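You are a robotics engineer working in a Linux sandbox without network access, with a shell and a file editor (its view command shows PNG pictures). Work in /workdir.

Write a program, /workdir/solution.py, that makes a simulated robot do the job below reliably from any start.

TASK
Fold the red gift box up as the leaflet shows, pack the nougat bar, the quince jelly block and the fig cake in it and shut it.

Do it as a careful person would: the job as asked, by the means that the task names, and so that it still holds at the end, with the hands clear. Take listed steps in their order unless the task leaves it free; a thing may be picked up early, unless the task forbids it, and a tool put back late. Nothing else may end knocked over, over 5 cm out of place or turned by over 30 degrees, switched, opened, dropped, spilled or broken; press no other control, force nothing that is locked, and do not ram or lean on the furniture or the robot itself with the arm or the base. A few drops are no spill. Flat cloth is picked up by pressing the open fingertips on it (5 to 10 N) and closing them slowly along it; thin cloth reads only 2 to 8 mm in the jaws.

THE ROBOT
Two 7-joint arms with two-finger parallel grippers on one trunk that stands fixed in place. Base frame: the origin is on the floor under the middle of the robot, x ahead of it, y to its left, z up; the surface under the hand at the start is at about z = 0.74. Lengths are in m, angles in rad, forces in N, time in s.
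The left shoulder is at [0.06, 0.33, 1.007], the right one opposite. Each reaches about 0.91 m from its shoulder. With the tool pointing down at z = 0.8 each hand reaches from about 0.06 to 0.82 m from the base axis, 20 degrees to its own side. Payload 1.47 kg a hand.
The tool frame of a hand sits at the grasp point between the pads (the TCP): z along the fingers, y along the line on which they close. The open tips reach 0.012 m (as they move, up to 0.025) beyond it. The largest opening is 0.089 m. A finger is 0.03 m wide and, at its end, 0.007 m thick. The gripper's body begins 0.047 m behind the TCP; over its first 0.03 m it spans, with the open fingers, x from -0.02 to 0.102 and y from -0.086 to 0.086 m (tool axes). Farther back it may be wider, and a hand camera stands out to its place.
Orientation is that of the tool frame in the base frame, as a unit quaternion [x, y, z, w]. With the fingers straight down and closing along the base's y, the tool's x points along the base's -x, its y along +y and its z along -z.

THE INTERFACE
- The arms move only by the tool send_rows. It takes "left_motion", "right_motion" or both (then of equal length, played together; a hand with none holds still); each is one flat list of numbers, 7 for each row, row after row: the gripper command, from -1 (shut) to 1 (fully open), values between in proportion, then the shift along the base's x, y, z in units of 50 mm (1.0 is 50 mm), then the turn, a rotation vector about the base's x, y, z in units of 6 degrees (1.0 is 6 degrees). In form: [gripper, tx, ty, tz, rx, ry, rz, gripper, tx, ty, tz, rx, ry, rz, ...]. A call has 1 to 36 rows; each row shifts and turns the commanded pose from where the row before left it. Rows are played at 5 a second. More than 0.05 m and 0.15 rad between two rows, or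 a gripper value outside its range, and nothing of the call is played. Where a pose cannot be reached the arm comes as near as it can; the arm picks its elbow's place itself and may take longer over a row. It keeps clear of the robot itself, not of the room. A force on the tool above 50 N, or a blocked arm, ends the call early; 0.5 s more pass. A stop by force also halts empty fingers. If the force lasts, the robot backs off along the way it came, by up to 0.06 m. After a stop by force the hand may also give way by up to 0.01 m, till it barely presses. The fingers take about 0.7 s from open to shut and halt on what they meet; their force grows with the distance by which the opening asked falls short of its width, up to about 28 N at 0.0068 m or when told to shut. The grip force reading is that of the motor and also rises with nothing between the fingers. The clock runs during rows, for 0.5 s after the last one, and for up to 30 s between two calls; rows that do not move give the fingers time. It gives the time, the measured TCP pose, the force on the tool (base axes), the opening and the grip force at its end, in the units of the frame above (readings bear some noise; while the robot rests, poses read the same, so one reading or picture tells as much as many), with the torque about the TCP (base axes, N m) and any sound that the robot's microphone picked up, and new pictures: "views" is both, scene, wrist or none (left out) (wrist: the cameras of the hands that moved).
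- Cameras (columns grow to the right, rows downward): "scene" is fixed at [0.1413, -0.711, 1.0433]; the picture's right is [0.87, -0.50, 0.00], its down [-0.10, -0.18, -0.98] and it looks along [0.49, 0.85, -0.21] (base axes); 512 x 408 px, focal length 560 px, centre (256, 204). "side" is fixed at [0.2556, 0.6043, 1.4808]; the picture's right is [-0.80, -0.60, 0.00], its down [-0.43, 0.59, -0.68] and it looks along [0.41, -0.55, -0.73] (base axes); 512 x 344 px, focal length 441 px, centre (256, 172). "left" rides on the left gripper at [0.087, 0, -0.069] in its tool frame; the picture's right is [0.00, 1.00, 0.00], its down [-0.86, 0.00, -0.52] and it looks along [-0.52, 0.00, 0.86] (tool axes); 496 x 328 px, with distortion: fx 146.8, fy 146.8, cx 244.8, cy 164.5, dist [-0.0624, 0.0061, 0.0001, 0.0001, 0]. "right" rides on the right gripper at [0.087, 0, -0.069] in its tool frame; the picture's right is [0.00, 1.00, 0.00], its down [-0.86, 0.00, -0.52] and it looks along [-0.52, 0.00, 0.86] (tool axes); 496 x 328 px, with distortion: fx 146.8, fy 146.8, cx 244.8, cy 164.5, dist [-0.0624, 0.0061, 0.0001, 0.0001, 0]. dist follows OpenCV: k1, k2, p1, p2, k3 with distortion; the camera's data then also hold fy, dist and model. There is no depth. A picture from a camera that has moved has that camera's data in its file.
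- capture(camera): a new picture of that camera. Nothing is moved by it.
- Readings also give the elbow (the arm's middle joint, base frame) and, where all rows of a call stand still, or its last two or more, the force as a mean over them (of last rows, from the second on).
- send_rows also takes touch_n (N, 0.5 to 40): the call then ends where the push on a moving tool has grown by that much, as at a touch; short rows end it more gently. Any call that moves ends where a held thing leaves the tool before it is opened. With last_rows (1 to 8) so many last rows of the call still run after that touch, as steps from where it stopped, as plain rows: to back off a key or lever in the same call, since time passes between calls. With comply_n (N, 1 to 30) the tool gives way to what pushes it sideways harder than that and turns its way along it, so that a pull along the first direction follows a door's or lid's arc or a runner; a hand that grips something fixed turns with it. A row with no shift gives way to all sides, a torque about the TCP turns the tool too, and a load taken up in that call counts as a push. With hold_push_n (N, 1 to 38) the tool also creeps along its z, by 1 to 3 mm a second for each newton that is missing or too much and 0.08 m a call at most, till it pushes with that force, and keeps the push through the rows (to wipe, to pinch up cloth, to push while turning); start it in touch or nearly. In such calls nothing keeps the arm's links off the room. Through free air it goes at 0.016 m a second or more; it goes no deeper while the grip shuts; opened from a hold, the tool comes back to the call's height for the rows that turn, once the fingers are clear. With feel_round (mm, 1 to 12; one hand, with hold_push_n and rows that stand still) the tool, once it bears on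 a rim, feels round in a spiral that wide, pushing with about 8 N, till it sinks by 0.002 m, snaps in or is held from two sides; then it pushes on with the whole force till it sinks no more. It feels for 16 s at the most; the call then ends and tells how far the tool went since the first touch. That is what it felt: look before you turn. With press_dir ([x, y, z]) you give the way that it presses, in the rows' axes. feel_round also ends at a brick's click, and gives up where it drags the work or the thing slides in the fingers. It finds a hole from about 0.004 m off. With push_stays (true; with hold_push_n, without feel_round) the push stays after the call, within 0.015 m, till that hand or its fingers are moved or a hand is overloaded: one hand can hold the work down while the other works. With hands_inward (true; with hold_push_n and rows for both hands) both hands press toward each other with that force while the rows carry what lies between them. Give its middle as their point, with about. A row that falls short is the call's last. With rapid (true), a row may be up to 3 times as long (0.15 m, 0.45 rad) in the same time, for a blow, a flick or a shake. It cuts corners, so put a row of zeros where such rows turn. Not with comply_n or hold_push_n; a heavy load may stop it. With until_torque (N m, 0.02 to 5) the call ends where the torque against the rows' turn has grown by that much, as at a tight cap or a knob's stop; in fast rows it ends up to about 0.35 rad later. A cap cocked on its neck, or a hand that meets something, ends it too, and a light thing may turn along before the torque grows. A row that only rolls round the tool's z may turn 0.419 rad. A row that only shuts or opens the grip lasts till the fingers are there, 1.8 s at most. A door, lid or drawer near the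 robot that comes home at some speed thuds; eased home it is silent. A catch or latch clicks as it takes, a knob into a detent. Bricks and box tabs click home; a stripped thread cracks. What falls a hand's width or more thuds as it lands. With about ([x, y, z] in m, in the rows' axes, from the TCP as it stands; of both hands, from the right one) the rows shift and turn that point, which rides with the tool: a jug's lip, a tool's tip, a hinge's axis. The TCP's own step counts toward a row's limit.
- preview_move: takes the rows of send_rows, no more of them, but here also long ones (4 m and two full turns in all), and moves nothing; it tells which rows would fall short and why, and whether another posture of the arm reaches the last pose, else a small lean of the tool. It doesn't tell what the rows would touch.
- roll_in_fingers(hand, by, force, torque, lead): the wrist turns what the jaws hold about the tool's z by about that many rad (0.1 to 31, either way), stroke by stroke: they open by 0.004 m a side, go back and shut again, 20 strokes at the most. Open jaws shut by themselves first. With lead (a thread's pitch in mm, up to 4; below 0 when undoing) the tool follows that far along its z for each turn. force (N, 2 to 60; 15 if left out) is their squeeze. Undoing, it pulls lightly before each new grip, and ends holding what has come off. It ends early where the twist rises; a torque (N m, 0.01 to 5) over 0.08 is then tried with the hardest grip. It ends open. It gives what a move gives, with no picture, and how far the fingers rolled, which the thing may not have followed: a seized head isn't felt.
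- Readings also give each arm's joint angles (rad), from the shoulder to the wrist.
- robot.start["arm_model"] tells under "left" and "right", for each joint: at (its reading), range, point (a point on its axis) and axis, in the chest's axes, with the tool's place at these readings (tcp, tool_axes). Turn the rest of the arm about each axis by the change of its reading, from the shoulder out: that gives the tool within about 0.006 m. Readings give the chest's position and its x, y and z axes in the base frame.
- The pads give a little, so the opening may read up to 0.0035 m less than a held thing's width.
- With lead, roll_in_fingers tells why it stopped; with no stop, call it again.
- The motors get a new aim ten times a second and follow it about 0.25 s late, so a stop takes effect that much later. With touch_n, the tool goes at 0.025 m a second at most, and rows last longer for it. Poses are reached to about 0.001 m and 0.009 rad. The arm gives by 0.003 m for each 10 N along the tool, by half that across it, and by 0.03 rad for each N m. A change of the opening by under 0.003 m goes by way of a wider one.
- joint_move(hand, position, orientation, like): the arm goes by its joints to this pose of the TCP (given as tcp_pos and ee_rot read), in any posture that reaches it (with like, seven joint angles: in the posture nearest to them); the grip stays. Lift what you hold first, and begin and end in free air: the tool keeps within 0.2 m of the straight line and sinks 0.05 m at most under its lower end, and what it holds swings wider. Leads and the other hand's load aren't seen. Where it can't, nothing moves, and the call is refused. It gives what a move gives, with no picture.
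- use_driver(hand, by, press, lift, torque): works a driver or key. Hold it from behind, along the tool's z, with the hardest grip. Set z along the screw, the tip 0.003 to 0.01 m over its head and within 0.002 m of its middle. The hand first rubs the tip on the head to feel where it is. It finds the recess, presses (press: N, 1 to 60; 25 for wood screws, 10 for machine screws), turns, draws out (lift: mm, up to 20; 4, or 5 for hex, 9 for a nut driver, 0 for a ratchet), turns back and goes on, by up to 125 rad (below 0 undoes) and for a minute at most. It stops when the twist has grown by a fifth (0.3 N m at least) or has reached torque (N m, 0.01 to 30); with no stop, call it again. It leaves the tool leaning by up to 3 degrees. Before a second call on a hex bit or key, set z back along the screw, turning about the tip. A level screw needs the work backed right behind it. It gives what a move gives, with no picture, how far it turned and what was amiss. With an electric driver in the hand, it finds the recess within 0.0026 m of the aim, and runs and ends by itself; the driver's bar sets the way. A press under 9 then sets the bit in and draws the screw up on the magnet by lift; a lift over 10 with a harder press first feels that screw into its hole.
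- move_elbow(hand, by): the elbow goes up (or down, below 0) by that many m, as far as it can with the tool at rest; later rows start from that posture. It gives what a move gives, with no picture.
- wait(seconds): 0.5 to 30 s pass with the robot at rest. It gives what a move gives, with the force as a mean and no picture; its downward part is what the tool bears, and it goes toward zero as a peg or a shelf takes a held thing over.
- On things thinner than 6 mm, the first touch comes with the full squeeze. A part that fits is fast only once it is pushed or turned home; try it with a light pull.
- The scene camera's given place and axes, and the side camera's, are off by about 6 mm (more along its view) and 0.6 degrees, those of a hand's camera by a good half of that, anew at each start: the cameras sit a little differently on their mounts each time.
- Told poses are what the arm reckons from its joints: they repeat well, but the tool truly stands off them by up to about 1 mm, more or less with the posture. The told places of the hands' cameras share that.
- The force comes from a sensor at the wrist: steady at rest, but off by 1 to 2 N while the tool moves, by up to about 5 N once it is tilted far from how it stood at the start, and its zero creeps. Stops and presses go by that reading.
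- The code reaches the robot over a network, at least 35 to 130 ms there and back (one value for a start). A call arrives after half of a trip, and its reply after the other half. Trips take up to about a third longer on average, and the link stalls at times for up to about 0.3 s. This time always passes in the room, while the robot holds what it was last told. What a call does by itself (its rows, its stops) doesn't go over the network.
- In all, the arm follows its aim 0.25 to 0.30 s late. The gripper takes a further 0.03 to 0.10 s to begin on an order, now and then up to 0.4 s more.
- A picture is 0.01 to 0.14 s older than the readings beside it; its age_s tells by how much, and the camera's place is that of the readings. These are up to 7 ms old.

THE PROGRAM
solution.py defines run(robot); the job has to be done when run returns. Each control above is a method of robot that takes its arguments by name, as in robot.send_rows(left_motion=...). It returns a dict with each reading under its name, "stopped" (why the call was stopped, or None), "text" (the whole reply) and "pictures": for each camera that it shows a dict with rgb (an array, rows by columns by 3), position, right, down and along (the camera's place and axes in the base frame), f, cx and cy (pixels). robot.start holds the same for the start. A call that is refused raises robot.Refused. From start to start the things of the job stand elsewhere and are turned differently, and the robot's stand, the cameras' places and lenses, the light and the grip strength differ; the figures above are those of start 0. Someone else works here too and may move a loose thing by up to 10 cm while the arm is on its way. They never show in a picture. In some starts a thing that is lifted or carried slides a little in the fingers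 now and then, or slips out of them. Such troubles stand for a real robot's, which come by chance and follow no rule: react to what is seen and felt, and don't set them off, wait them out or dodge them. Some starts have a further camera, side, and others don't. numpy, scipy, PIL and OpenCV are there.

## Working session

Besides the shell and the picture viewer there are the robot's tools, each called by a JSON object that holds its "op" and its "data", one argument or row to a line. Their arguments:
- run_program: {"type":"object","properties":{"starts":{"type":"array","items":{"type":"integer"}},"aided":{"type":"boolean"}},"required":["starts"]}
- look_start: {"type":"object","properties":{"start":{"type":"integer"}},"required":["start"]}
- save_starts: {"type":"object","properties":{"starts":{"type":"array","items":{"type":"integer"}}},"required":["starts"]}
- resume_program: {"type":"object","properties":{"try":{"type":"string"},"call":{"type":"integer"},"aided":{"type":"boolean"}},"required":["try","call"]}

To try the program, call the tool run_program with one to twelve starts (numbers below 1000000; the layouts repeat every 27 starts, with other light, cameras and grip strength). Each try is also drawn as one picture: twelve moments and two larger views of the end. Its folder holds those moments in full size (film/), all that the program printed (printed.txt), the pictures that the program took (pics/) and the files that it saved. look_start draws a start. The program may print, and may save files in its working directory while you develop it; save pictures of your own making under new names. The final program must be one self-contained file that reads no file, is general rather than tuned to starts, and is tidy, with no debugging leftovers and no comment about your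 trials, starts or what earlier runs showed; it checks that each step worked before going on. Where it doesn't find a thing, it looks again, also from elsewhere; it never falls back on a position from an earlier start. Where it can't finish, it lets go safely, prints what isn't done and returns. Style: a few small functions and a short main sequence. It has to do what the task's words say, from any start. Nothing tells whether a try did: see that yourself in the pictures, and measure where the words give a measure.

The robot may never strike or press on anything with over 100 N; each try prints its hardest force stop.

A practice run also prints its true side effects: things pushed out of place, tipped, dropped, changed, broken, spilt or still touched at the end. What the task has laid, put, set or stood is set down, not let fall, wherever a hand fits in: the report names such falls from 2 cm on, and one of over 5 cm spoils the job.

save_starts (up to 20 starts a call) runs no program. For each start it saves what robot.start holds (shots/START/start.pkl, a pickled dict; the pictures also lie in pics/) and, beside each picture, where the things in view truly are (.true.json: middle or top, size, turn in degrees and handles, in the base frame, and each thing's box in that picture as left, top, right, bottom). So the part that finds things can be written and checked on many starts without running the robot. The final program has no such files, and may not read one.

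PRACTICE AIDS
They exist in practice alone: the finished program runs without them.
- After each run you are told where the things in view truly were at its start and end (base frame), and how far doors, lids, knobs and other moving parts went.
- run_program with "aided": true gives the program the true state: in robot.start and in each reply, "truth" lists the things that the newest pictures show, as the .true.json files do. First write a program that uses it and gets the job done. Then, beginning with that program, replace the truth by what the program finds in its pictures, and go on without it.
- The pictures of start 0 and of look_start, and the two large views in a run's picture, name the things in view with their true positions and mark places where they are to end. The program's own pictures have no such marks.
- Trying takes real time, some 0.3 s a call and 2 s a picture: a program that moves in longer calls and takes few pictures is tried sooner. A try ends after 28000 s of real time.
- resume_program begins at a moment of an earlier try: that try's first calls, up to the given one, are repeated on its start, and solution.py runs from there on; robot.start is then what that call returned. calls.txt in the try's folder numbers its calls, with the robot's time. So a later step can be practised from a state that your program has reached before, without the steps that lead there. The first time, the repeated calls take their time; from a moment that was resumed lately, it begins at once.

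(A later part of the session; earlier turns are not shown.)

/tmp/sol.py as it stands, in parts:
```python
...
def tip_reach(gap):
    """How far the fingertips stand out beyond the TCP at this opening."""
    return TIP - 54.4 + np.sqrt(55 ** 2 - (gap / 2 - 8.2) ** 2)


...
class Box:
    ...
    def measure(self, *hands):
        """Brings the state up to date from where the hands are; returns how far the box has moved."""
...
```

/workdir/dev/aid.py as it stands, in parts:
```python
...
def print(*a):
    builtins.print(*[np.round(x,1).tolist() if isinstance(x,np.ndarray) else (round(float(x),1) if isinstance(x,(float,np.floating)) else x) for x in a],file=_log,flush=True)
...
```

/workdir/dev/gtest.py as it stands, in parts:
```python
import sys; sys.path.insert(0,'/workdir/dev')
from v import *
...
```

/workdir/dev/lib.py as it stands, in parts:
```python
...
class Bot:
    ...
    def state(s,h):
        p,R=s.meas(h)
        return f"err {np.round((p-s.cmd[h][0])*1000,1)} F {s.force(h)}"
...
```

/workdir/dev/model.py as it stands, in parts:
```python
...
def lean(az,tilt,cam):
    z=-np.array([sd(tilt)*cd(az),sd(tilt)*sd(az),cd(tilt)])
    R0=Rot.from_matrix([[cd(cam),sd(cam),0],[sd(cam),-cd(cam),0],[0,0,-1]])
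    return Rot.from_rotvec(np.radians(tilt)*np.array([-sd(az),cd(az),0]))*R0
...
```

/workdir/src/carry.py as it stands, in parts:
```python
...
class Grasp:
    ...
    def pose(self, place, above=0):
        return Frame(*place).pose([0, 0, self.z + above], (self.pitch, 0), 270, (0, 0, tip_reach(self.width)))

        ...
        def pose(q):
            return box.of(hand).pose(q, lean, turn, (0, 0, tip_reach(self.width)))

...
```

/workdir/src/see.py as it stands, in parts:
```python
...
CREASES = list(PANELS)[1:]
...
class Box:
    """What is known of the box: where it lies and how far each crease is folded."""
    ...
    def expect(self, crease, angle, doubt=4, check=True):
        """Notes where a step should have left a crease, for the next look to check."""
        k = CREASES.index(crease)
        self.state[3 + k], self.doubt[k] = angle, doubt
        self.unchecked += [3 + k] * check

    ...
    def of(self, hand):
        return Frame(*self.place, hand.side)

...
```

View /tmp/v161.png

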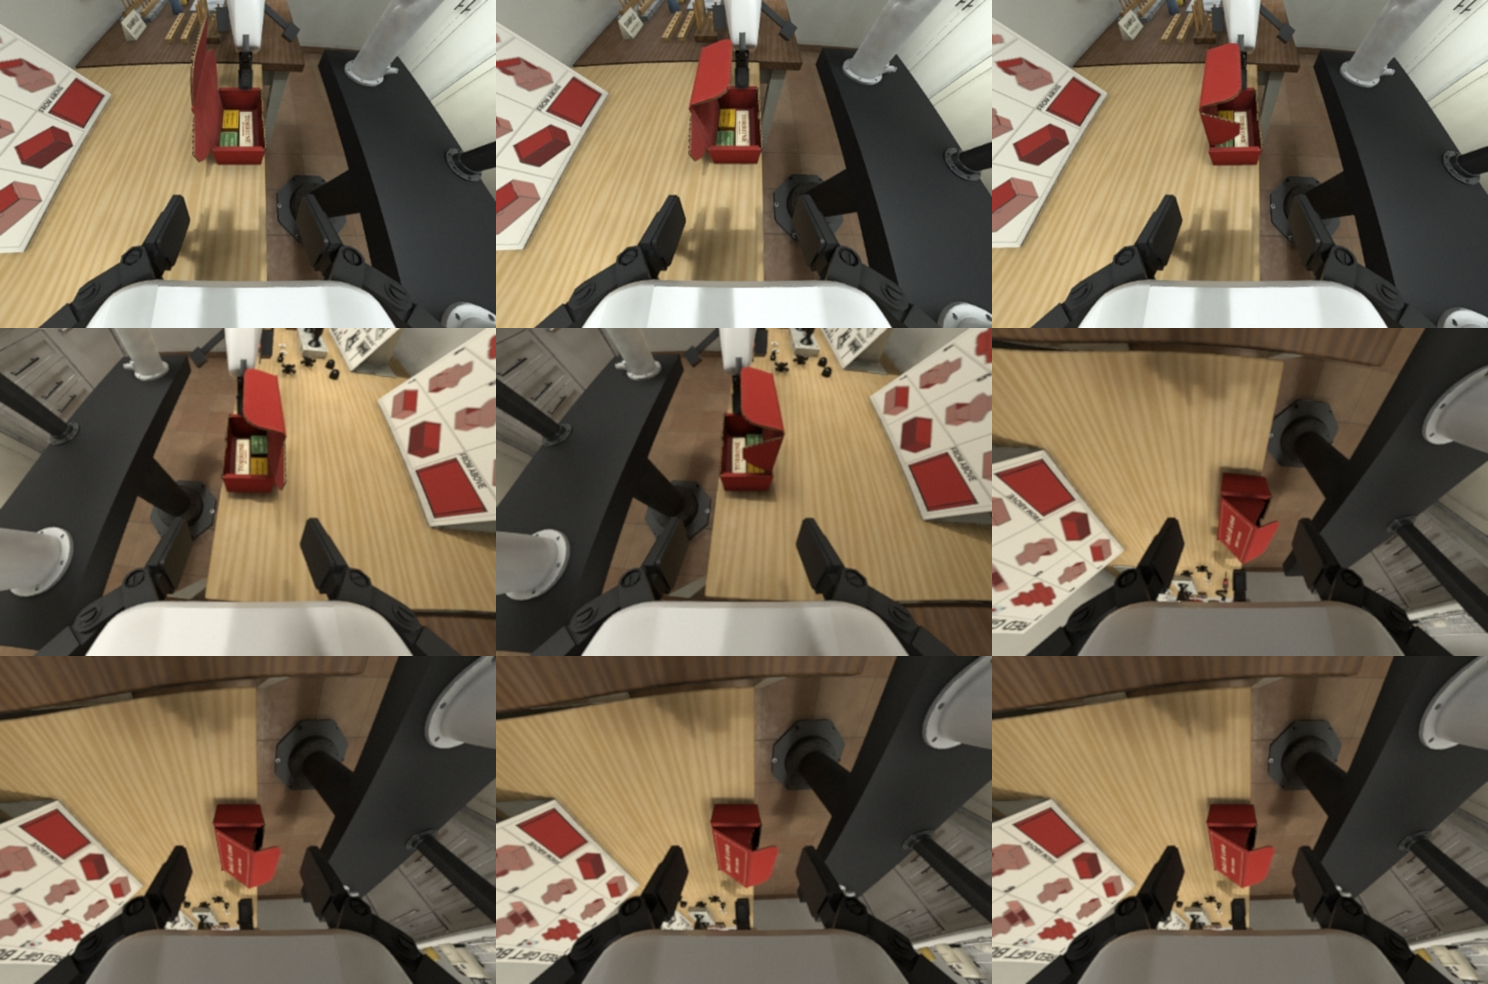

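```bash
cd /workdir && cat src/see.py; cat dev/h.py
```

```text
import cv2
from core import *

NAMES = {1: 'right', -1: 'left'}


def mirrored(half):
    return half + [(-x, y) for x, y in half[::-1]]


def panels():
    """Each panel of the blank: the panel it hangs on, a point of its crease, its outward direction and its outline."""
    notched = [(80, -46.5), (80, -108.7), (10, -108.7), (7, -101.6), (1, -98.7)]
    found = {'base': (None, (0, 0), (0, 0), mirrored([(83.25, -46.5), (83.25, 46.5)])),
             'front wall': ('base', (0, -46.5), (0, -1), mirrored(notched)),
             'back wall': ('base', (0, 46.5), (0, 1), mirrored([(80, 46.5), (80, 109.4)])),
             'lid': ('back wall', (0, 109.4), (0, 1), mirrored([(72, 109.4), (72, 199)])),
             'tuck': ('lid', (0, 199), (0, 1), mirrored([(67.5, 199), (67.5, 237), (65, 246), (58.5, 252.5), (49.5, 255)]))}
    ear = np.array([(80, 49.5), (119, 49.5), (122, 53), (122, 91), (97, 106), (80, 106.5)])
    flaps = {'front ear': ('front wall', ear * [1, -1]), 'back ear': ('back wall', ear),
             'wing': ('lid', [(72, 112), (80, 113), (97, 120), (110, 130), (126, 149), (126, 171.5), (72, 192.5)]),
             'outer wall': ('base', [(83.25, -47), (146.3, -47), (146.3, 47), (83.25, 47)]),
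             'wall top': ('outer wall', [(146.3, -43.5), (153.1, -43.5), (153.1, 43.5), (146.3, 43.5)]),
             'inner wall': ('wall top', [(153.1, -43.3), (213, -40.5), (213, 40.5), (153.1, 43.3)])}
    for side, name in NAMES.items():
        for flap, (parent, outline) in flaps.items():
            outline = np.multiply(outline, [side, 1])
            found[f'{name} {flap}'] = (parent if parent in found else f'{name} {parent}', (outline[0, 0], 0), (side, 0), outline)
    return found


def rim(outline, step=4):
    """Points along a closed outline."""
    corners = np.array(outline, float)
    sides = [np.linspace(a, b, int(np.hypot(*(b - a)) // step) + 1, endpoint=False)
             for a, b in zip(corners, np.roll(corners, -1, 0))]
    return np.pad(np.vstack(sides), [(0, 0), (0, 1)])


def normals(points):
    """The outward directions along a closed outline."""
    along = (np.roll(points, -1, 0) - np.roll(points, 1, 0)) * np.sign(cv2.contourArea(points.astype('f4'), True))
    return along[:, ::-1] * [1, -1] / (np.linalg.norm(along, axis=1, keepdims=True) + 1e-9)


PANELS = panels()
CREASES = list(PANELS)[1:]
RIMS = [rim(panel[3]) for panel in PANELS.values()]
OUTWARD = [normals(points[:, :2]) for points in RIMS]


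def placed(state):
    """Turn and shift of every panel's middle plane; a state is x, y, yaw and the angle of every crease."""
    turn = np.eye(3)
    turn[:2, :2] = spin(state[2])
    found = {'base': (turn, np.array([*state[:2], TABLE + CARD / 2]))}
    for name, a in zip(CREASES, np.radians(state[3:])):
        parent, point, (x, y), _ = PANELS[name]
        k = np.array([[0, 0, -x], [0, 0, -y], [x, y, 0]])
        fold, point = np.eye(3) + np.sin(a) * k + (1 - np.cos(a)) * k @ k, np.array([*point, 0])
        turn, shift = found[parent]
        found[name] = turn @ fold, shift + turn @ (point - fold @ point)
    return list(found.values())


def block(x, y, z):
    """The corners of a cuboid."""
    return [(a, b, c) for a in x for b in y for c in z]


HOUSING = np.array(block((76, 113), (-15, 15), (-62, -100)))


def gripper_parts(gap):
    """Rough convex hulls of a gripper, in its tool frame."""
    x, half = (-16, 16), gap / 2
    parts = [block((-24, 24), (-55, 55), [-47]) + block((-47, 40), (-50, 50), (-100, -330))]
    for s in 1, -1:
        parts += [block(x, (s * half, s * (half + 9)), [tip_reach(gap)]) + block(x, (s * half, s * (half + 14)), [-18]),
                  block(x, (0, s * (half + 17)), [-20]) + block(x, (0, s * (gap / 3 + 60)), (-45, -70))]
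    share = np.linspace(0, 1, 7)[:, None, None, None]
    return [(share * part + (1 - share) * part[:, None]).reshape(-1, 3) for part in map(np.array, parts)]


class View:
    """A picture of a hand's camera, with the pixels marked that the grippers hide."""

    def __init__(self, hand):
        picture = hand.rig.robot.capture(camera=hand.name)['pictures'][hand.name]
        self.name, self.lens, self.mount, self.wood = hand.name, picture, hand.mount, hand.wood
        self.place = np.array(picture['position']) * 1000
        self.axes = np.array([picture[k] for k in ('right', 'down', 'along')])
        self.rgb = picture['rgb'].astype('f4')
        self.chroma = self.rgb @ np.float32([1, -2, 1])
        self.red = cv2.blur(self.chroma, (2, 2)) / (cv2.blur(self.rgb.sum(2), (2, 2)) + 30)
        hidden = np.zeros(self.red.shape, 'u1')
        for each in hand, hand.other:
            pose = each.measured()
            for part in gripper_parts(each.read('finger_gap') * 1000) + [HOUSING] * (each is not hand):
                part = pose[:3] + attitude(pose).apply(part)
                part = part[(part - self.place) @ self.axes[2] > 0.25 * np.linalg.norm(part - self.place, axis=1)]
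                if len(part):
                    cv2.fillConvexPoly(hidden, cv2.convexHull(self.pixels(part).astype('i4')), 1)
        self.clear = 1 - cv2.dilate(hidden, np.ones((11, 11), 'u1'))

    def pixels(self, points):
        q = (points - self.place) @ self.axes.T - self.mount[:3]
        q = q + np.cross(np.radians(self.mount[3:]), q)
        q = q[..., :2] / np.maximum(q[..., 2:], np.linalg.norm(q, axis=-1, keepdims=True) / 5)
        r2, (k1, k2, *_) = (q * q).sum(-1, keepdims=True), self.lens['dist']
        return q * (1 + k1 * r2 + k2 * r2 * r2) * [self.lens['f'], self.lens['fy']] + [self.lens['cx'], self.lens['cy']]

    def faces(self, planes):
        """Pixels of the rims of all panels, each on the face of the card that bounds it in the picture."""
        found = []
        for points, out, (turn, shift) in zip(RIMS, OUTWARD, planes):
            eye = (self.place - shift) @ turn
            face = np.sign(eye[2]) * np.where(((eye - points)[:, :2] * out).sum(1) > 0, -0.5, 1)
            found.append((points + np.outer(face, [0, 0, CARD / 2])) @ turn.T + shift)
        return self.pixels(np.vstack(found))

    def cover(self, planes):
        """The box's mask in the picture, and the pixels of each panel's rim."""
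        rims = np.split(self.faces(planes), np.cumsum([len(points) for points in RIMS])[:-1])
        mask = np.zeros(self.red.shape, 'u1')
        for points in rims:
            cv2.fillPoly(mask, [np.round(points * 8).astype('i4')], 1, shift=3)
        return mask, rims

    def edges(self, planes, reach):
        """For the rim points on the box's outline: their numbers, their normals, and where red ends in the picture."""
        mask, rims = self.cover(planes)
        points, out = np.vstack(rims), np.vstack([normals(points) for points in rims])
        along = out[:, ::-1] * [-1, 1]

        def across(image, offsets, aside=0):
            return sample(image, (points + aside * along)[:, None] + out[:, None] * np.array(offsets)[:, None])

        t = np.arange(-reach - 1, reach + 1.1, 0.5)
        fall = sum(across(self.chroma, t - 1, k) - across(self.chroma, t + 1, k) for k in (-1, 0, 1))
        fits = (across(self.red, t - 2) > 0.17) & (across(self.red, t + 2) < 0.15) & (across(self.clear, t) > 0)
        peaks = (fall[:, 1:-1] >= fall[:, :-2]) & (fall[:, 1:-1] > fall[:, 2:])
        score = (fall * fits * np.exp(-t * t / reach ** 2))[:, 1:-1] * peaks
        due = (across(mask, [2, 3.5, 5]).max(1) == 0) & (across(mask, [-1.5, -3]).min(1) > 0)
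        due &= across(self.clear, [-3, 3]).min(1) > 0
        index = np.flatnonzero(due & (score.max(1) > 0))
        best = score[index].argmax(1) + 1
        a, b, c = (fall[index, best + k] for k in (-1, 0, 1))
        return index, out[index], points[index] + out[index] * (t[best] + 0.25 * (a - c) / (a - 2 * b + c))[:, None], due.sum()


def sample(image, pixels):
    pixels = pixels.astype('f4')
    return cv2.remap(image, pixels[..., 0], pixels[..., 1], cv2.INTER_LINEAR)


def fit(views, state, spread, mounts=None):
    """Lays the box's outline on the red edges. Given mounts, also learns how each camera sits on its hand.
    Returns the state and the share of the outline that was found."""
    cameras = list(mounts or {})
    prior = np.concatenate([state, [0], *[np.zeros(6) for _ in cameras]])
    spread = np.concatenate([spread, [0.3], *[[3, 3, 3, 0.4, 0.4, 0.4] for _ in cameras]])
    n, p = len(state), prior.copy()

    def misses(p, matches):
        planes = placed(p[:n])
        for k, name in enumerate(cameras):
            mounts[name][:] = p[n + 1 + 6 * k:][:6]
        return np.concatenate([((view.faces(planes)[index] - seen) * out).sum(1) + p[n]
                               for view, (index, out, seen, _) in zip(views, matches)])

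    for reach in 12, 10, 7, 5, 3, 3, 2:
        matches = [view.edges(placed(p[:n]), reach) for view in views]
        miss = misses(p, matches)
        slope = np.array([(misses(p + step, matches) - miss) * 100 for step in np.diag(spread / 100)]).T
        step = np.zeros(len(p))
        for _ in range(5):
            weight = 1 / (1 + ((miss + slope @ step) * 4 / reach) ** 2) ** 2 / max(reach / 3, 1) ** 2
            step = -np.linalg.solve(slope.T * weight @ slope + np.eye(len(p)), slope.T * weight @ miss + (p - prior) / spread)
        p += step * spread
    return p[:n], np.sum(np.abs(misses(p, matches)) < 1) / max(sum(match[3] for match in matches), 30)


def search(views, state, far, swing):
    """The place, within far and swing of the state's, where most of the box falls on red."""
    inside = [points[::6] * 0.85 + points.mean(0) * 0.15 for points in RIMS]
    cloud = np.vstack([points @ turn.T + shift for points, (turn, shift) in zip(inside, placed(np.r_[0, 0, 0, state[3:]]))])
    maps = [cv2.blur(np.where(view.clear, (view.red > 0.17) - 0.6, 0).astype('f4'), (5, 5)) for view in views]
    state = state.copy()
    for far, swing, step in (far, swing, 18), (18, 9, 4):
        shifts = np.mgrid[-far:far + 1:step, -far:far + 1:step, 0:1].reshape(3, -1).T + [*state[:2], 0]
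        yaws = state[2] + np.arange(-swing, swing + 1, step / 2)
        scores = [sum(sample(image, view.pixels(shifts[:, None] + np.c_[cloud[:, :2] @ spin(yaw).T, cloud[:, 2]])).sum(1)
                      for view, image in zip(views, maps)) for yaw in yaws]
        k, m = np.unravel_index(np.argmax(scores), np.shape(scores))
        state[:3] = *shifts[m, :2], yaws[k]
    return state


def survey(rig, height=200):
    """Views of the whole table from both hands, each looking four ways."""
    for hand in rig.hands:
        hand.jump(hand.hub(180))
    views = []
    for (y, x, z), turn in ((150, 520, 15), 0), ((190, 560, -5), 90), ((170, 580, -5), 180), ((130, 560, -15), 270):
        rig.both([[ROOM.of(hand).pose([y, x, height + z], turn=turn) for hand in rig.hands]], rest=1)
        views += map(View, rig.hands)
    return views


def likeliest(views, state, index):
    """The angle of one crease at which the box covers the most red and the least else."""
    votes = [view.clear * ((view.red > 0.17) - 0.5) for view in views]

    def score(angle):
        planes = placed(np.r_[state[:index], angle, state[index + 1:]])
        return sum((view.cover(planes)[0] * vote).sum() for view, vote in zip(views, votes))

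    return max(range(0, 121, 10), key=score)


class Box:
    """What is known of the box: where it lies and how far each crease is folded."""

    def __init__(self, rig, views):
        self.doubt, self.unchecked = np.full(len(CREASES), 0.3), []
        self.state = search(views[:2] + views[-2:], np.r_[540, 20, 0, np.zeros(len(CREASES))], 220, 180)
        mounts = {hand.name: hand.mount for hand in rig.hands}
        self.state, share = fit(views, self.state, np.r_[10, 10, 5, self.doubt / 30], mounts)
        if share < 0.5:
            raise Unfinished('finding the flat box')

    def __getitem__(self, crease):
        return self.state[3 + CREASES.index(crease)]

    def expect(self, crease, angle, doubt=4, check=True):
        """Notes where a step should have left a crease, for the next look to check."""
        k = CREASES.index(crease)
        self.state[3 + k], self.doubt[k] = angle, doubt
        self.unchecked += [3 + k] * check

    @property
    def place(self):
        return self.state[:3].copy()

    @property
    def lid_angles(self):
        return self['back wall'], self['lid'], self['tuck']

    def away(self, place):
        return np.linalg.norm((self.place - place) * [1, 1, 2])

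    def of(self, hand):
        return Frame(*self.place, hand.side)

    def raised(self):
        """Points of the box that stand clear of the table."""
        points = np.vstack([points[::3] @ turn.T + shift for points, (turn, shift) in zip(RIMS, placed(self.state))])
        return points[points[:, 2] > TABLE + 25]

    def measure(self, *hands):
        """Brings the state up to date from where the hands are; returns how far the box has moved."""
        views, spread, before = [View(hand) for hand in hands], np.r_[6, 6, 4, self.doubt], self.place
        found = fit(views, self.state, spread)
        while self.unchecked:
            index, state = self.unchecked.pop(0), self.state.copy()
            state[index] = likeliest(views, found[0], index)
            if abs(state[index] - found[0][index]) > 12:
                other = fit(views, state, spread)
                if other[1] > found[1] + 0.04:
                    found, self.state = other, state
        if found[1] < 0.55:
            other = fit(views, search(views, self.state, 126, 36), spread)
            found = other if other[1] > max(found[1] + 0.15, 0.6) else found
        if found[1] < 0.3:
            found = self.state, found[1]
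        (self.state, self.share), self.views = found, views
        return self.away(before)

    def ready(self, hand, turn=270):
        """Brings the hand beside the box; the less it is turned, the farther out the elbow has to be."""
        pose, out = self.of(hand).pose([200, -30, 200], turn=turn), max(1 - turn / 240, 0)
        hand.go(np.r_[pose[:5], hand.hub(hand.pose[5])[5]], step=40)
        if np.abs(hand.posture(pose[5], out) - hand.read('joint angles')).max() > 0.8:
            hand.unwind(pose[5], out)
        hand.go(pose, step=40)

    def look(self, hand, at=(170, -10, 190), lean=10, turn=270):
        """Measures the box from a viewpoint in its own frame, and follows it if it has moved far."""
        for _ in range(3):
            hand.go(self.of(hand).pose(at, (lean, 0), turn), gap=OPEN, rest=2)
            if self.measure(hand) < 30:
                break
# development harness: logs estimates against the truth, can overrule them, checkpoints stages
import sys; sys.path.insert(0,'/workdir/src')
import builtins, pickle, os, glob, traceback, copy, time
import core, see, top, steps, carry, main
from main import *
_log=open('log.txt','w')
def log(*a):
    builtins.print(f'[{P.n}]',*[np.round(x,1).tolist() if isinstance(x,np.ndarray) else (round(float(x),1) if isinstance(x,(float,np.floating)) else x) for x in a],file=_log,flush=True)
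< truncated lines 302-316 >
... asked' not in st: log('STOP',st[:110],np.array(r['left_wrist_force']),np.array(r['right_wrist_force']))
            for h in ('left','right'):
                if h+'_joint angles' in r and (kw.get('hand')==h or h+'_motion' in kw):
                    q=np.array(r[h+'_joint angles']); near=min((q-LIM[:,0]).min(),(LIM[:,1]-q).min())<.06
                    if (name=='joint_move' and OPT.get('joints')) or near and not NEAR.get(h): log('J' if name=='joint_move' else 'LIMIT',h[0],q)
                    NEAR[h]=near
            if r.get('heard'): log('HEARD',r['heard'])
            for l in r['text'].split('\n'):
                if 'reach' in l or 'short' in l: log('NOTE',l[:170])
            return r
        return call
P=Proxy()
def true_place(n): t=T[n]; return np.r_[np.array(t['centre'][:2])*1000,t['yaw']]
def true_state(est):
    s=est.copy(); s[:3]=true_place('red gift box'); s[2]=est[2]+wrap(s[2]-est[2])
    for k,c in enumerate(CREASES):
        if c in FRESH and 'now' in T[c]: s[3+k]=T[c]['now']
    return s
def slim(v):
    v=copy.copy(v); v.rgb=v.rgb.astype('u1'); v.lens={k:x for k,x in v.lens.items() if k!='rgb'}; del v.chroma,v.red; return v
def save(kind,*a):
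    if OPT['save']:
        with open('views.pkl','ab') as f: pickle.dump((kind,P.n,*a),f)
_measure=Box.measure; shown={}
def measure(box,*hands,**kw):
    FRESH.clear(); prior=box.state.copy(); t0=time.process_time(); r=_measure(box,*hands,**kw)
    if not T:
        log('look',box.place,round(box.share,2),' '.join(f'{SH[c]}={box[c]:.0f}' for c in CREASES if abs(box[c]-prior[3+CREASES.index(c)])>2)); save('box',[slim(v) for v in box.views],prior,box.doubt.copy(),None); return r
    s=true_state(box.state); o=[]
    for k,c in enumerate(CREASES):
        if abs(s[3+k]-shown.get(c,0))>2.5 or abs(s[3+k]-box[c])>5: o.append(f'{SH[c]}={s[3+k]:.0f}'+(f'({box[c]:.0f})' if abs(s[3+k]-box[c])>2 else '')); shown[c]=s[3+k]
    log(''.join(h.name[0] for h in hands),np.round(s[:3]).astype(int).tolist(),'err',box.place-s[:3],f'{box.share:.2f}',*o,f"tilt {T['red gift box']['tilt']}" if T['red gift box']['tilt']>1 else '')
    save('box',[slim(v) for v in box.views],prior,box.doubt.copy(),s)
    if OPT['cheat']: box.state=s; return np.linalg.norm((s-prior)[:3]*[1,1,2])
    return r
Box.measure=measure
_spot=Table.spot
def spot(table,name,views,*a,**kw):
    prior=table.sweets[name].copy(); p=_spot(table,name,views,*a,**kw); t=true_place(name) if name in T else None
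    save('sweet',[slim(v) for v in views],name,prior,t)
    log('spot',name[:3],p if t is None else t,'' if t is None else None if p is None else np.r_[(p-t)[:2],wrap(p[2]-t[2],180)])
    if OPT['sweet']: p=table.sweets[name]=t
    return p
Table.spot=spot
def peek(hand,tag):
    if not T or not OPT.get('peek',1): return
    FRESH.clear(); P.capture(camera='scene'); t=T['red gift box']; fr=Frame(*true_place('red gift box'),hand.side)
    log('peek',tag,*[f"{SH[c]}={T[c]['now']:.0f}" for c in ('front wall','back wall','lid','tuck','left wing','right wing') if c in FRESH],hand.read('wrist_force'),hand.read('grasp_force'),np.round(true_place('red gift box')),t['tilt'],'holder',np.round(hand.other.where(Frame(*true_place('red gift box'),-hand.side),(0,10,tip_reach(20)))))
for m in (core,see,top,steps,carry,main): m.PEEK=peek
def traced(mod,name,show=None):
    f=getattr(mod,name)
    def g(*a,**k):
        n=P.n; r=f(*a,**k); log(name,f'from {n}','' if r is None else r,*(show(*a,**k) if show else [])); return r
    if isinstance(mod,type): setattr(mod,name,g)
    else:
        for m in (steps,carry,main):
            if getattr(m,name,None) is f: setattr(m,name,g)
def begin(robot,**opt):
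    OPT.update(opt); P.robot=robot; P.start=robot.start; P.Refused=robot.Refused; note(robot.start); return Rig(P)
def checkpoint(rig,box,table):
    b=copy.copy(box); b.views=None
    pickle.dump((b,table,[(h.pose,h.gap,h.mount,h.wood,h.loaded) for h in rig.hands]),open(f'ck{P.n}.pkl','wb'))
def restore(rig,run,n):
    box,table,hs=pickle.load(open(glob.glob(f'/workdir/runs/{run}*/ck{n}.pkl')[0],'rb')); P.n=n
    for h,k in zip(rig.hands,hs): h.pose,h.gap,h.mount,h.wood,h.loaded=k
    return box,table
def play(robot,first=0,last=99,resume=None,**opt):
    rig=begin(robot,**opt)
    try:
        if resume: box,table=restore(rig,*resume)
        else:
            views=survey(rig); box=Box(rig,views); table=Table(views,box.place)
            save('survey',[slim(v) for v in views],{n:true_place(n) for n in [*SWEETS,'red gift box'] if n in T})
            if T:
                log('survey',true_place('red gift box'),box.place-true_place('red gift box'),*[None if p is None else np.round(np.r_[(p-true_place(n))[:2],wrap(p[2]-true_place(n)[2],180)]) for n,p in table.sweets.items()])
                if OPT['sweet']: table.sweets={n:true_place(n) for n in SWEETS}
        for stage in list(main.STAGES.values())[first:last]:
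            checkpoint(rig,box,table); log('==',stage.__name__,rig.reply['t']); stage(rig,box,table)
        checkpoint(rig,box,table); log('== end',rig.reply['t'])
    except Exception as e: log(traceback.format_exc()[-700:])
def state_at(run,n):
    with open(glob.glob(f'/workdir/runs/{run}*/views.pkl')[0],'rb') as f:
        while True:
            r=pickle.load(f)
            if r[0]=='box' and r[1]==n: return r
def tab(hand,tag,box=None):
    if not T: return
    FRESH.clear(); P.capture(camera=hand.other.name); n=hand.name; g=lambda c:T[c]['now'] if c in T else 0
    if f'{n} inner wall' not in FRESH or f'{n} outer wall' not in FRESH or f'{n} wall top' not in FRESH: k=set(FRESH); P.capture(camera='scene'); FRESH.update(k)
    a=[g(f'{n} {c}') for c in ('outer wall','wall top','inner wall')]; c=np.cumsum(a); L=np.array([63.05,6.8,62.9])
    fr=Frame(*true_place('red gift box'),hand.side); gap=hand.read('finger_gap')*1000
    log(tag,a,'tab',np.r_[83.25+L@cd(c),1.5+L@sd(c)],'F/B',g('front wall'),g('back wall'),'ears',g(f'{n} front ear'),g(f'{n} back ear'),'pad',hand.where(fr,(PAD,gap/2,tip_reach(gap))),'g',gap,hand.read('grasp_force'),'F',hand.read('wrist_force')@fr.axes,'box',np.round(np.array(T['red gift box']['centre'])*1000),T['red gift box']['yaw'],T['red gift box']['tilt'])
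for m in (core,see,top,steps,carry,main): m.TAB=tab
```

```bash
cd /workdir && for r in 068_start161 068_start158 067_start154 068_start159 068_start160; do python3 - $r <<'E'
import sys
L=[l.split() for l in open(f'runs/{sys.argv[1]}/calls.txt') if l[0].isdigit()]
j=max(i for i,l in enumerate(L) if l[3]=='joint_move')
print(sys.argv[1], L[j][0], ' '.join(f"{L[i][3][0]}{float(L[i][1])-float(L[i-1][1]):.1f}" for i in range(j-3,min(j+30,len(L)))))
E
done; ls runs/068_start161/film; cat runs/068_start161/pics/628_right.json; head -3 runs/068_start161/calls.txt
```

```text
068_start161 576 c0.1 s2.2 s1.2 j3.9 s1.3 s3.0 s0.8 s0.8 s1.2 s2.2 s1.4 s1.4 s1.4 s1.5 s1.7 s1.0 s1.6 s1.4 s1.4 s2.2 c0.1 s2.8 s0.8 s2.5 s1.6 w8.6 s1.8 s1.1 s1.3 s2.3 c0.0 s2.8 s2.9
068_start158 533 c0.1 s2.2 s1.6 j3.9 s1.5 s2.8 s0.9 s0.8 s1.2 s2.2 s1.5 s1.4 s1.4 s2.0 s1.3 s1.6 s2.4 s1.5 s1.7 s2.4 c0.1 s2.7 s1.6 s3.6 s1.6 w8.7 s2.0 s2.7 s1.7 s2.4 c0.1
067_start154 506 c0.1 s2.3 s1.4 j4.2 s1.5 s2.9 s0.8 s0.8 s1.5 s2.4 s1.4 s1.5 s1.5 s1.4 s1.3 s1.6 s1.6 s1.4 s1.7 s2.2 c0.1 s3.0 s0.9 s4.0 s1.6 w8.6 s2.0 s2.9 s1.6 s2.2 c0.1
068_start159 487 c0.1 s2.3 s2.1 j3.7 s2.2 s2.7 s0.8 s0.8 s2.1 s2.2 s1.4 s1.4 s1.3 s1.4 s1.2 s1.6 s1.6 s1.3 s1.6 s2.2 c0.1 s2.5 s0.8 s3.9 s1.5 w8.6 s2.0 s2.4 s1.6 s2.4 c0.1
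068_start160 506 c0.2 s3.0 s1.4 j5.3 s2.1 s3.8 s1.6 s1.3 s2.5 s1.4 s1.5 s1.5 s2.0 s1.1 s1.8 s1.7 s1.5 s1.6 s2.3 c0.1 s2.9 s0.9 s3.7 s1.6 w8.7 s2.0 s2.8 s1.7 s2.3 c0.1
00_0s.png
01_45s.png
02_77s.png
03_120s.png
04_167s.png
05_259s.png
06_436s.png
07_604s.png
08_790s.png
09_926s.png
10_1091s.png
11_1248s.png
{"position": [0.4606, -0.2843, 1.0342], "right": [0.9988, 0.0493, 0.0011], "down": [0.0456, -0.9135, -0.4044], "along": [-0.0188, 0.404, -0.9145], "f": 146.8, "cx": 244.8, "cy": 164.5, "fy": 146.8, "dist": [-0.0624, 0.0061, 0.0001, 0.0001, 0], "model": "radial", "age_s": 0.043}1 1.5 s joint_move
2 3.6 s joint_move
3 5.6 s send_rows
```

```bash
cd /workdir && cat > dev/off.py <<'E'
# offline refit of the last looks of an unaided run from its saved pictures
import sys, json, glob, os; sys.path.insert(0,'/workdir/src')
from PIL import Image
from see import *
class H:
    def __init__(s,name,rig): s.name,s.rig,s.mount,s.wood=name,rig,np.zeros(6),np.zeros(3); s.pose=np.array([0,900*(1 if name=='left' else -1),2000,0,0,0.]); s.g=.0889; s.side=1 if name=='right' else -1
    def measured(s): return s.pose
    def read(s,k): return s.g
class R:
    def __init__(s): s.robot=s; s.left,s.right=H('left',s),H('right',s); s.left.other,s.right.other=s.right,s.left; s.hands=s.left,s.right
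    def load(s,f):
        d=json.load(open(f[:-3]+'json')); d['rgb']=np.array(Image.open(f).convert('RGB')); h=getattr(s,f[:-4].split('_')[-1])
        A=np.array([d[k] for k in ('right','down','along')]); C=np.array([[0,1,0],[-.857,0,-.515],[-.515,0,.857]])
        rot=Rot.from_matrix(A.T@C); p=np.array(d['position'])*1000-rot.apply([87,0,-69])
        up=-rot.apply([0,0,1]); lean=up[:2]/max(np.hypot(*up[:2]),1e-9)*np.degrees(np.arccos(np.clip(up[2],-1,1)))
        x=(Rot.from_rotvec([lean[1],-lean[0],0],degrees=True)*rot).apply([1,0,0]); h.pose=np.r_[p,lean,np.degrees(np.arctan2(x[1],x[0]))]; h.g=.0889
        s.pic={h.name:d}; return h
    def capture(s,camera): return {'pictures':{camera:s.pics.get(camera)}}
def pics(run): return [f for f in sorted(glob.glob(f'/workdir/runs/{run}/pics/*.png')) if not os.path.basename(f).startswith('000')]
def start(run):
    rig=R(); fs=pics(run); views=[]
    for a,b in zip(fs[:8:2],fs[1:8:2]):
        rig.pics={}
        for f in a,b: rig.load(f); rig.pics.update(rig.pic)
        views+=map(View,rig.hands)
    return rig,Box(rig,views),fs
def show(rig,f,holder=None):
    h=rig.load(f); rig.pics=rig.pic; h.other.pose=np.array([0,0,3000,0,0,0.])
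    if holder is not None: h.other.pose=holder.of(h.other).pose([81,-14,63],(30,0),0,(0,10,tip_reach(20))); h.other.g=.02
    return h
def boxed(box,place):
    box.state[:3]=place
    for c in CREASES: box.expect(c,90,.3,False)
    box.expect('front wall',88,1,False); box.expect('back wall',90,1,False); box.expect('lid',0,4,False); box.expect('tuck',0,4,False)
    for n in 'left','right': box.expect(n+' wing',0,.3,False)
E
grep -n "expect" src/main.py src/carry.py src/steps.py; for r in 068_start161 068_start158 067_start154 067_start155 067_start156 067_start157 068_start159 068_start160; do echo $r $(ls runs/$r/pics | grep png | tail -10); done
```

```text
src/main.py:42:        box.expect(crease, 15, 8)
src/main.py:64:        box.expect('front wall', 82)
src/main.py:72:        box.expect('back wall', 14, 8)
src/main.py:73:        box.expect('lid', 2, 3, False)
src/main.py:79:        box.expect('back wall', 86)
src/main.py:80:        box.expect('lid', 6, 6)
src/main.py:102:    box.expect('front wall', 87, 2, False)
src/main.py:111:        box.expect(ear, 93)
src/main.py:129:        box.expect(f'{hand.name} {crease}', 90, 1, False)
src/main.py:176:        box.expect('tuck', 74, 6)
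src/main.py:183:        box.expect(f'{hand.name} wing', 90)
src/main.py:199:        box.expect('lid', 90)
src/main.py:200:        box.expect('tuck', 88, 1, False)
src/main.py:207:    box.expect('lid', 72, 8)
src/main.py:208:    box.expect('tuck', 100, 1, False)
068_start161 554_right.png 571_left.png 590_left.png 601_left.png 616_right.png 628_right.png 649_right.png 659_right.png 669_right.png 679_right.png
068_start158 502_left.png 509_left.png 510_right.png 527_left.png 546_left.png 559_left.png 573_right.png 585_right.png 605_right.png 616_right.png
067_start154 472_left.png 479_left.png 480_right.png 497_left.png 516_left.png 529_left.png 543_right.png 556_right.png 576_right.png 587_right.png
067_start155 496_left.png 503_left.png 504_right.png 520_right.png 540_right.png 552_right.png 566_left.png 578_left.png 598_left.png 608_left.png
067_start156 452_left.png 459_left.png 460_right.png 477_right.png 496_right.png 510_right.png 524_left.png 537_left.png 557_left.png 568_left.png
067_start157 499_left.png 506_left.png 507_right.png 524_right.png 543_right.png 556_right.png 570_left.png 583_left.png 603_left.png 614_left.png
068_start159 452_left.png 459_left.png 460_right.png 477_right.png 496_right.png 508_right.png 522_left.png 535_left.png 555_left.png 566_left.png
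068_start160 469_left.png 476_left.png 477_right.png 494_right.png 513_right.png 526_right.png 542_left.png 555_left.png 574_left.png 585_left.png
```

```bash
cd /workdir && cat > /tmp/o1.py <<'E'
import sys; sys.path.insert(0,'/workdir/dev')
from off import *
run=sys.argv[1]; place=list(map(float,sys.argv[2:5])); k=int(sys.argv[5])
rig,box,fs=start(run); boxed(box,place)
fs=fs[len(fs)-k-7:]
def rep(t): print(run,t,np.round(box.place,1),round(box.share,2),*[f'{c}={box[c]:.0f}' for c in ('front wall','back wall','lid','tuck','left wing','right wing')])
h=show(rig,fs[0],box); box.measure(h); rep('steady')
box.expect('tuck',74,6); h=show(rig,fs[1],box); box.measure(h); rep('tuck')
box.expect(h.name+' wing',90); h=show(rig,fs[2],box); box.measure(h); rep('wing1')
h=show(rig,fs[3],box); box.measure(h); rep('steady')
box.expect(h.name+' wing',90); h=show(rig,fs[4],box); box.measure(h); rep('wing2')
box.expect('lid',72,8); box.expect('tuck',100,1,False); h=show(rig,fs[5]); box.measure(h); rep('shut')
E
(python3 /tmp/o1.py 068_start161 447 -73 -94 2 & python3 /tmp/o1.py 068_start158 456 -70 -89 0 & python3 /tmp/o1.py 067_start154 458 -65 -90 0 & python3 /tmp/o1.py 067_start155 453 80 -86 0 ; wait;  python3 /tmp/o1.py 067_start156 449 73 -92 0 & python3 /tmp/o1.py 067_start157 447 73 -92 0 & python3 /tmp/o1.py 068_start159 455 80 -90 0 & python3 /tmp/o1.py 068_start160 462 106 -90 0; wait) 2>&1 | sort -s -k1,1
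```

```text
067_start154 steady [462.9 -62.7 -87.8] 0.8 front wall=87 back wall=88 lid=-2 tuck=18 left wing=-0 right wing=-0
067_start154 tuck [464.1 -62.8 -88. ] 0.85 front wall=87 back wall=88 lid=0 tuck=76 left wing=0 right wing=-0
067_start154 wing1 [461.8 -61.1 -86.9] 0.83 front wall=89 back wall=89 lid=5 tuck=75 left wing=90 right wing=-0
067_start154 steady [460.4 -64.3 -87.9] 0.85 front wall=89 back wall=89 lid=5 tuck=77 left wing=90 right wing=0
067_start154 wing2 [459.1 -66.6 -89. ] 0.87 front wall=90 back wall=90 lid=2 tuck=78 left wing=90 right wing=90
067_start154 shut [457.1 -64.  -89.8] 0.83 front wall=89 back wall=91 lid=72 tuck=100 left wing=90 right wing=90
067_start155 steady [464.2  72.  -93.5] 0.65 front wall=88 back wall=89 lid=2 tuck=2 left wing=-0 right wing=0
067_start155 tuck [465.5  72.4 -91.9] 0.84 front wall=88 back wall=88 lid=-1 tuck=77 left wing=-0 right wing=0
067_start155 wing1 [463.1  70.6 -93.1] 0.86 front wall=89 back wall=90 lid=2 tuck=76 left wing=-0 right wing=90
067_start155 steady [462.5  72.2 -91.6] 0.86 front wall=89 back wall=90 lid=2 tuck=76 left wing=0 right wing=90
067_start155 wing2 [463.1  74.  -91.8] 0.84 front wall=90 back wall=91 lid=1 tuck=77 left wing=90 right wing=90
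067_start155 shut [452.7  77.3 -86.3] 0.86 front wall=88 back wall=90 lid=73 tuck=100 left wing=90 right wing=90
067_start156 steady [451.6  67.6 -94.4] 0.57 front wall=88 back wall=90 lid=3 tuck=2 left wing=-0 right wing=0
067_start156 tuck [453.1  67.4 -93. ] 0.9 front wall=88 back wall=88 lid=-2 tuck=78 left wing=-0 right wing=-0
067_start156 wing1 [449.4  66.8 -94.1] 0.81 front wall=89 back wall=89 lid=3 tuck=78 left wing=-0 right wing=90
067_start156 steady [451.9  67.6 -93.8] 0.85 front wall=89 back wall=90 lid=4 tuck=78 left wing=0 right wing=90
067_start156 wing2 [451.6  70.1 -93.3] 0.88 front wall=90 back wall=91 lid=2 tuck=78 left wing=90 right wing=90
067_start156 shut [448.6  71.  -92.2] 0.88 front wall=89 back wall=91 lid=72 tuck=100 left wing=90 right wing=90
067_start157 steady [451.   70.9 -94.4] 0.58 front wall=88 back wall=90 lid=3 tuck=2 left wing=-0 right wing=0
067_start157 tuck [452.5  70.6 -92.1] 0.84 front wall=88 back wall=89 lid=-0 tuck=77 left wing=-0 right wing=-0
067_start157 wing1 [449.7  69.7 -93.6] 0.84 front wall=89 back wall=90 lid=2 tuck=77 left wing=-0 right wing=90
067_start157 steady [449.7  69.9 -93.5] 0.83 front wall=89 back wall=90 lid=2 tuck=77 left wing=0 right wing=90
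067_start157 wing2 [450.   71.4 -93.1] 0.84 front wall=89 back wall=91 lid=3 tuck=78 left wing=90 right wing=90
067_start157 shut [445.4  72.1 -92.2] 0.87 front wall=90 back wall=91 lid=71 tuck=100 left wing=90 right wing=90
068_start158 steady [458.3 -67.7 -87.4] 0.64 front wall=87 back wall=88 lid=-3 tuck=0 left wing=-0 right wing=-0
068_start158 tuck [460.5 -67.7 -87.8] 0.91 front wall=88 back wall=89 lid=0 tuck=75 left wing=0 right wing=-0
068_start158 wing1 [458.4 -66.7 -87.2] 0.82 front wall=89 back wall=90 lid=3 tuck=76 left wing=90 right wing=-0
068_start158 steady [458. -69. -88.] 0.84 front wall=90 back wall=90 lid=2 tuck=77 left wing=90 right wing=0
068_start158 wing2 [457.5 -70.4 -88.1] 0.86 front wall=90 back wall=91 lid=1 tuck=78 left wing=90 right wing=90
068_start158 shut [455.7 -68.9 -89.1] 0.88 front wall=90 back wall=91 lid=74 tuck=100 left wing=90 right wing=90
068_start159 steady [456.6  76.1 -91.9] 0.58 front wall=88 back wall=90 lid=2 tuck=1 left wing=-0 right wing=0
068_start159 tuck [458.1  75.9 -90.9] 0.87 front wall=88 back wall=88 lid=-4 tuck=77 left wing=-0 right wing=-0
068_start159 wing1 [455.4  75.1 -91.5] 0.8 front wall=89 back wall=90 lid=2 tuck=75 left wing=-0 right wing=90
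068_start159 steady [455.6  76.4 -91.3] 0.83 front wall=89 back wall=90 lid=3 tuck=77 left wing=0 right wing=90
068_start159 wing2 [455.9  78.6 -91.2] 0.88 front wall=89 back wall=90 lid=2 tuck=78 left wing=90 right wing=90
068_start159 shut [454.4  78.4 -90.4] 0.87 front wall=90 back wall=91 lid=73 tuck=100 left wing=90 right wing=90
068_start160 steady [467.1  99.7 -93.1] 0.63 front wall=88 back wall=89 lid=3 tuck=2 left wing=-0 right wing=0
068_start160 tuck [467.5  98.5 -91.6] 0.88 front wall=88 back wall=88 lid=-2 tuck=74 left wing=-0 right wing=0
068_start160 wing1 [466.6  99.4 -92.1] 0.86 front wall=89 back wall=90 lid=3 tuck=74 left wing=-0 right wing=90
068_start160 steady [467.2 101.8 -91.2] 0.84 front wall=89 back wall=90 lid=3 tuck=75 left wing=0 right wing=90
068_start160 wing2 [468.4 103.6 -91.5] 0.85 front wall=89 back wall=90 lid=1 tuck=76 left wing=90 right wing=90
068_start160 shut [462.8 104.6 -90. ] 0.85 front wall=89 back wall=91 lid=73 tuck=100 left wing=90 right wing=90
068_start161 steady [461.2 -64.8 -86.6] 0.58 front wall=88 back wall=90 lid=3 tuck=2 left wing=0 right wing=-0
068_start161 tuck [464.  -64.7 -87.8] 0.8 front wall=87 back wall=88 lid=-1 tuck=78 left wing=-0 right wing=-0
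068_start161 wing1 [460.5 -63.1 -85.5] 0.79 front wall=88 back wall=89 lid=5 tuck=77 left wing=90 right wing=-0
068_start161 steady [459.9 -66.8 -87.2] 0.89 front wall=89 back wall=89 lid=5 tuck=77 left wing=90 right wing=0
068_start161 wing2 [460.2 -68.4 -86.6] 0.84 front wall=90 back wall=90 lid=2 tuck=77 left wing=90 right wing=90
068_start161 shut [445.4 -72.4 -93.6] 0.77 front wall=90 back wall=91 lid=43 tuck=100 left wing=90 right wing=90
```

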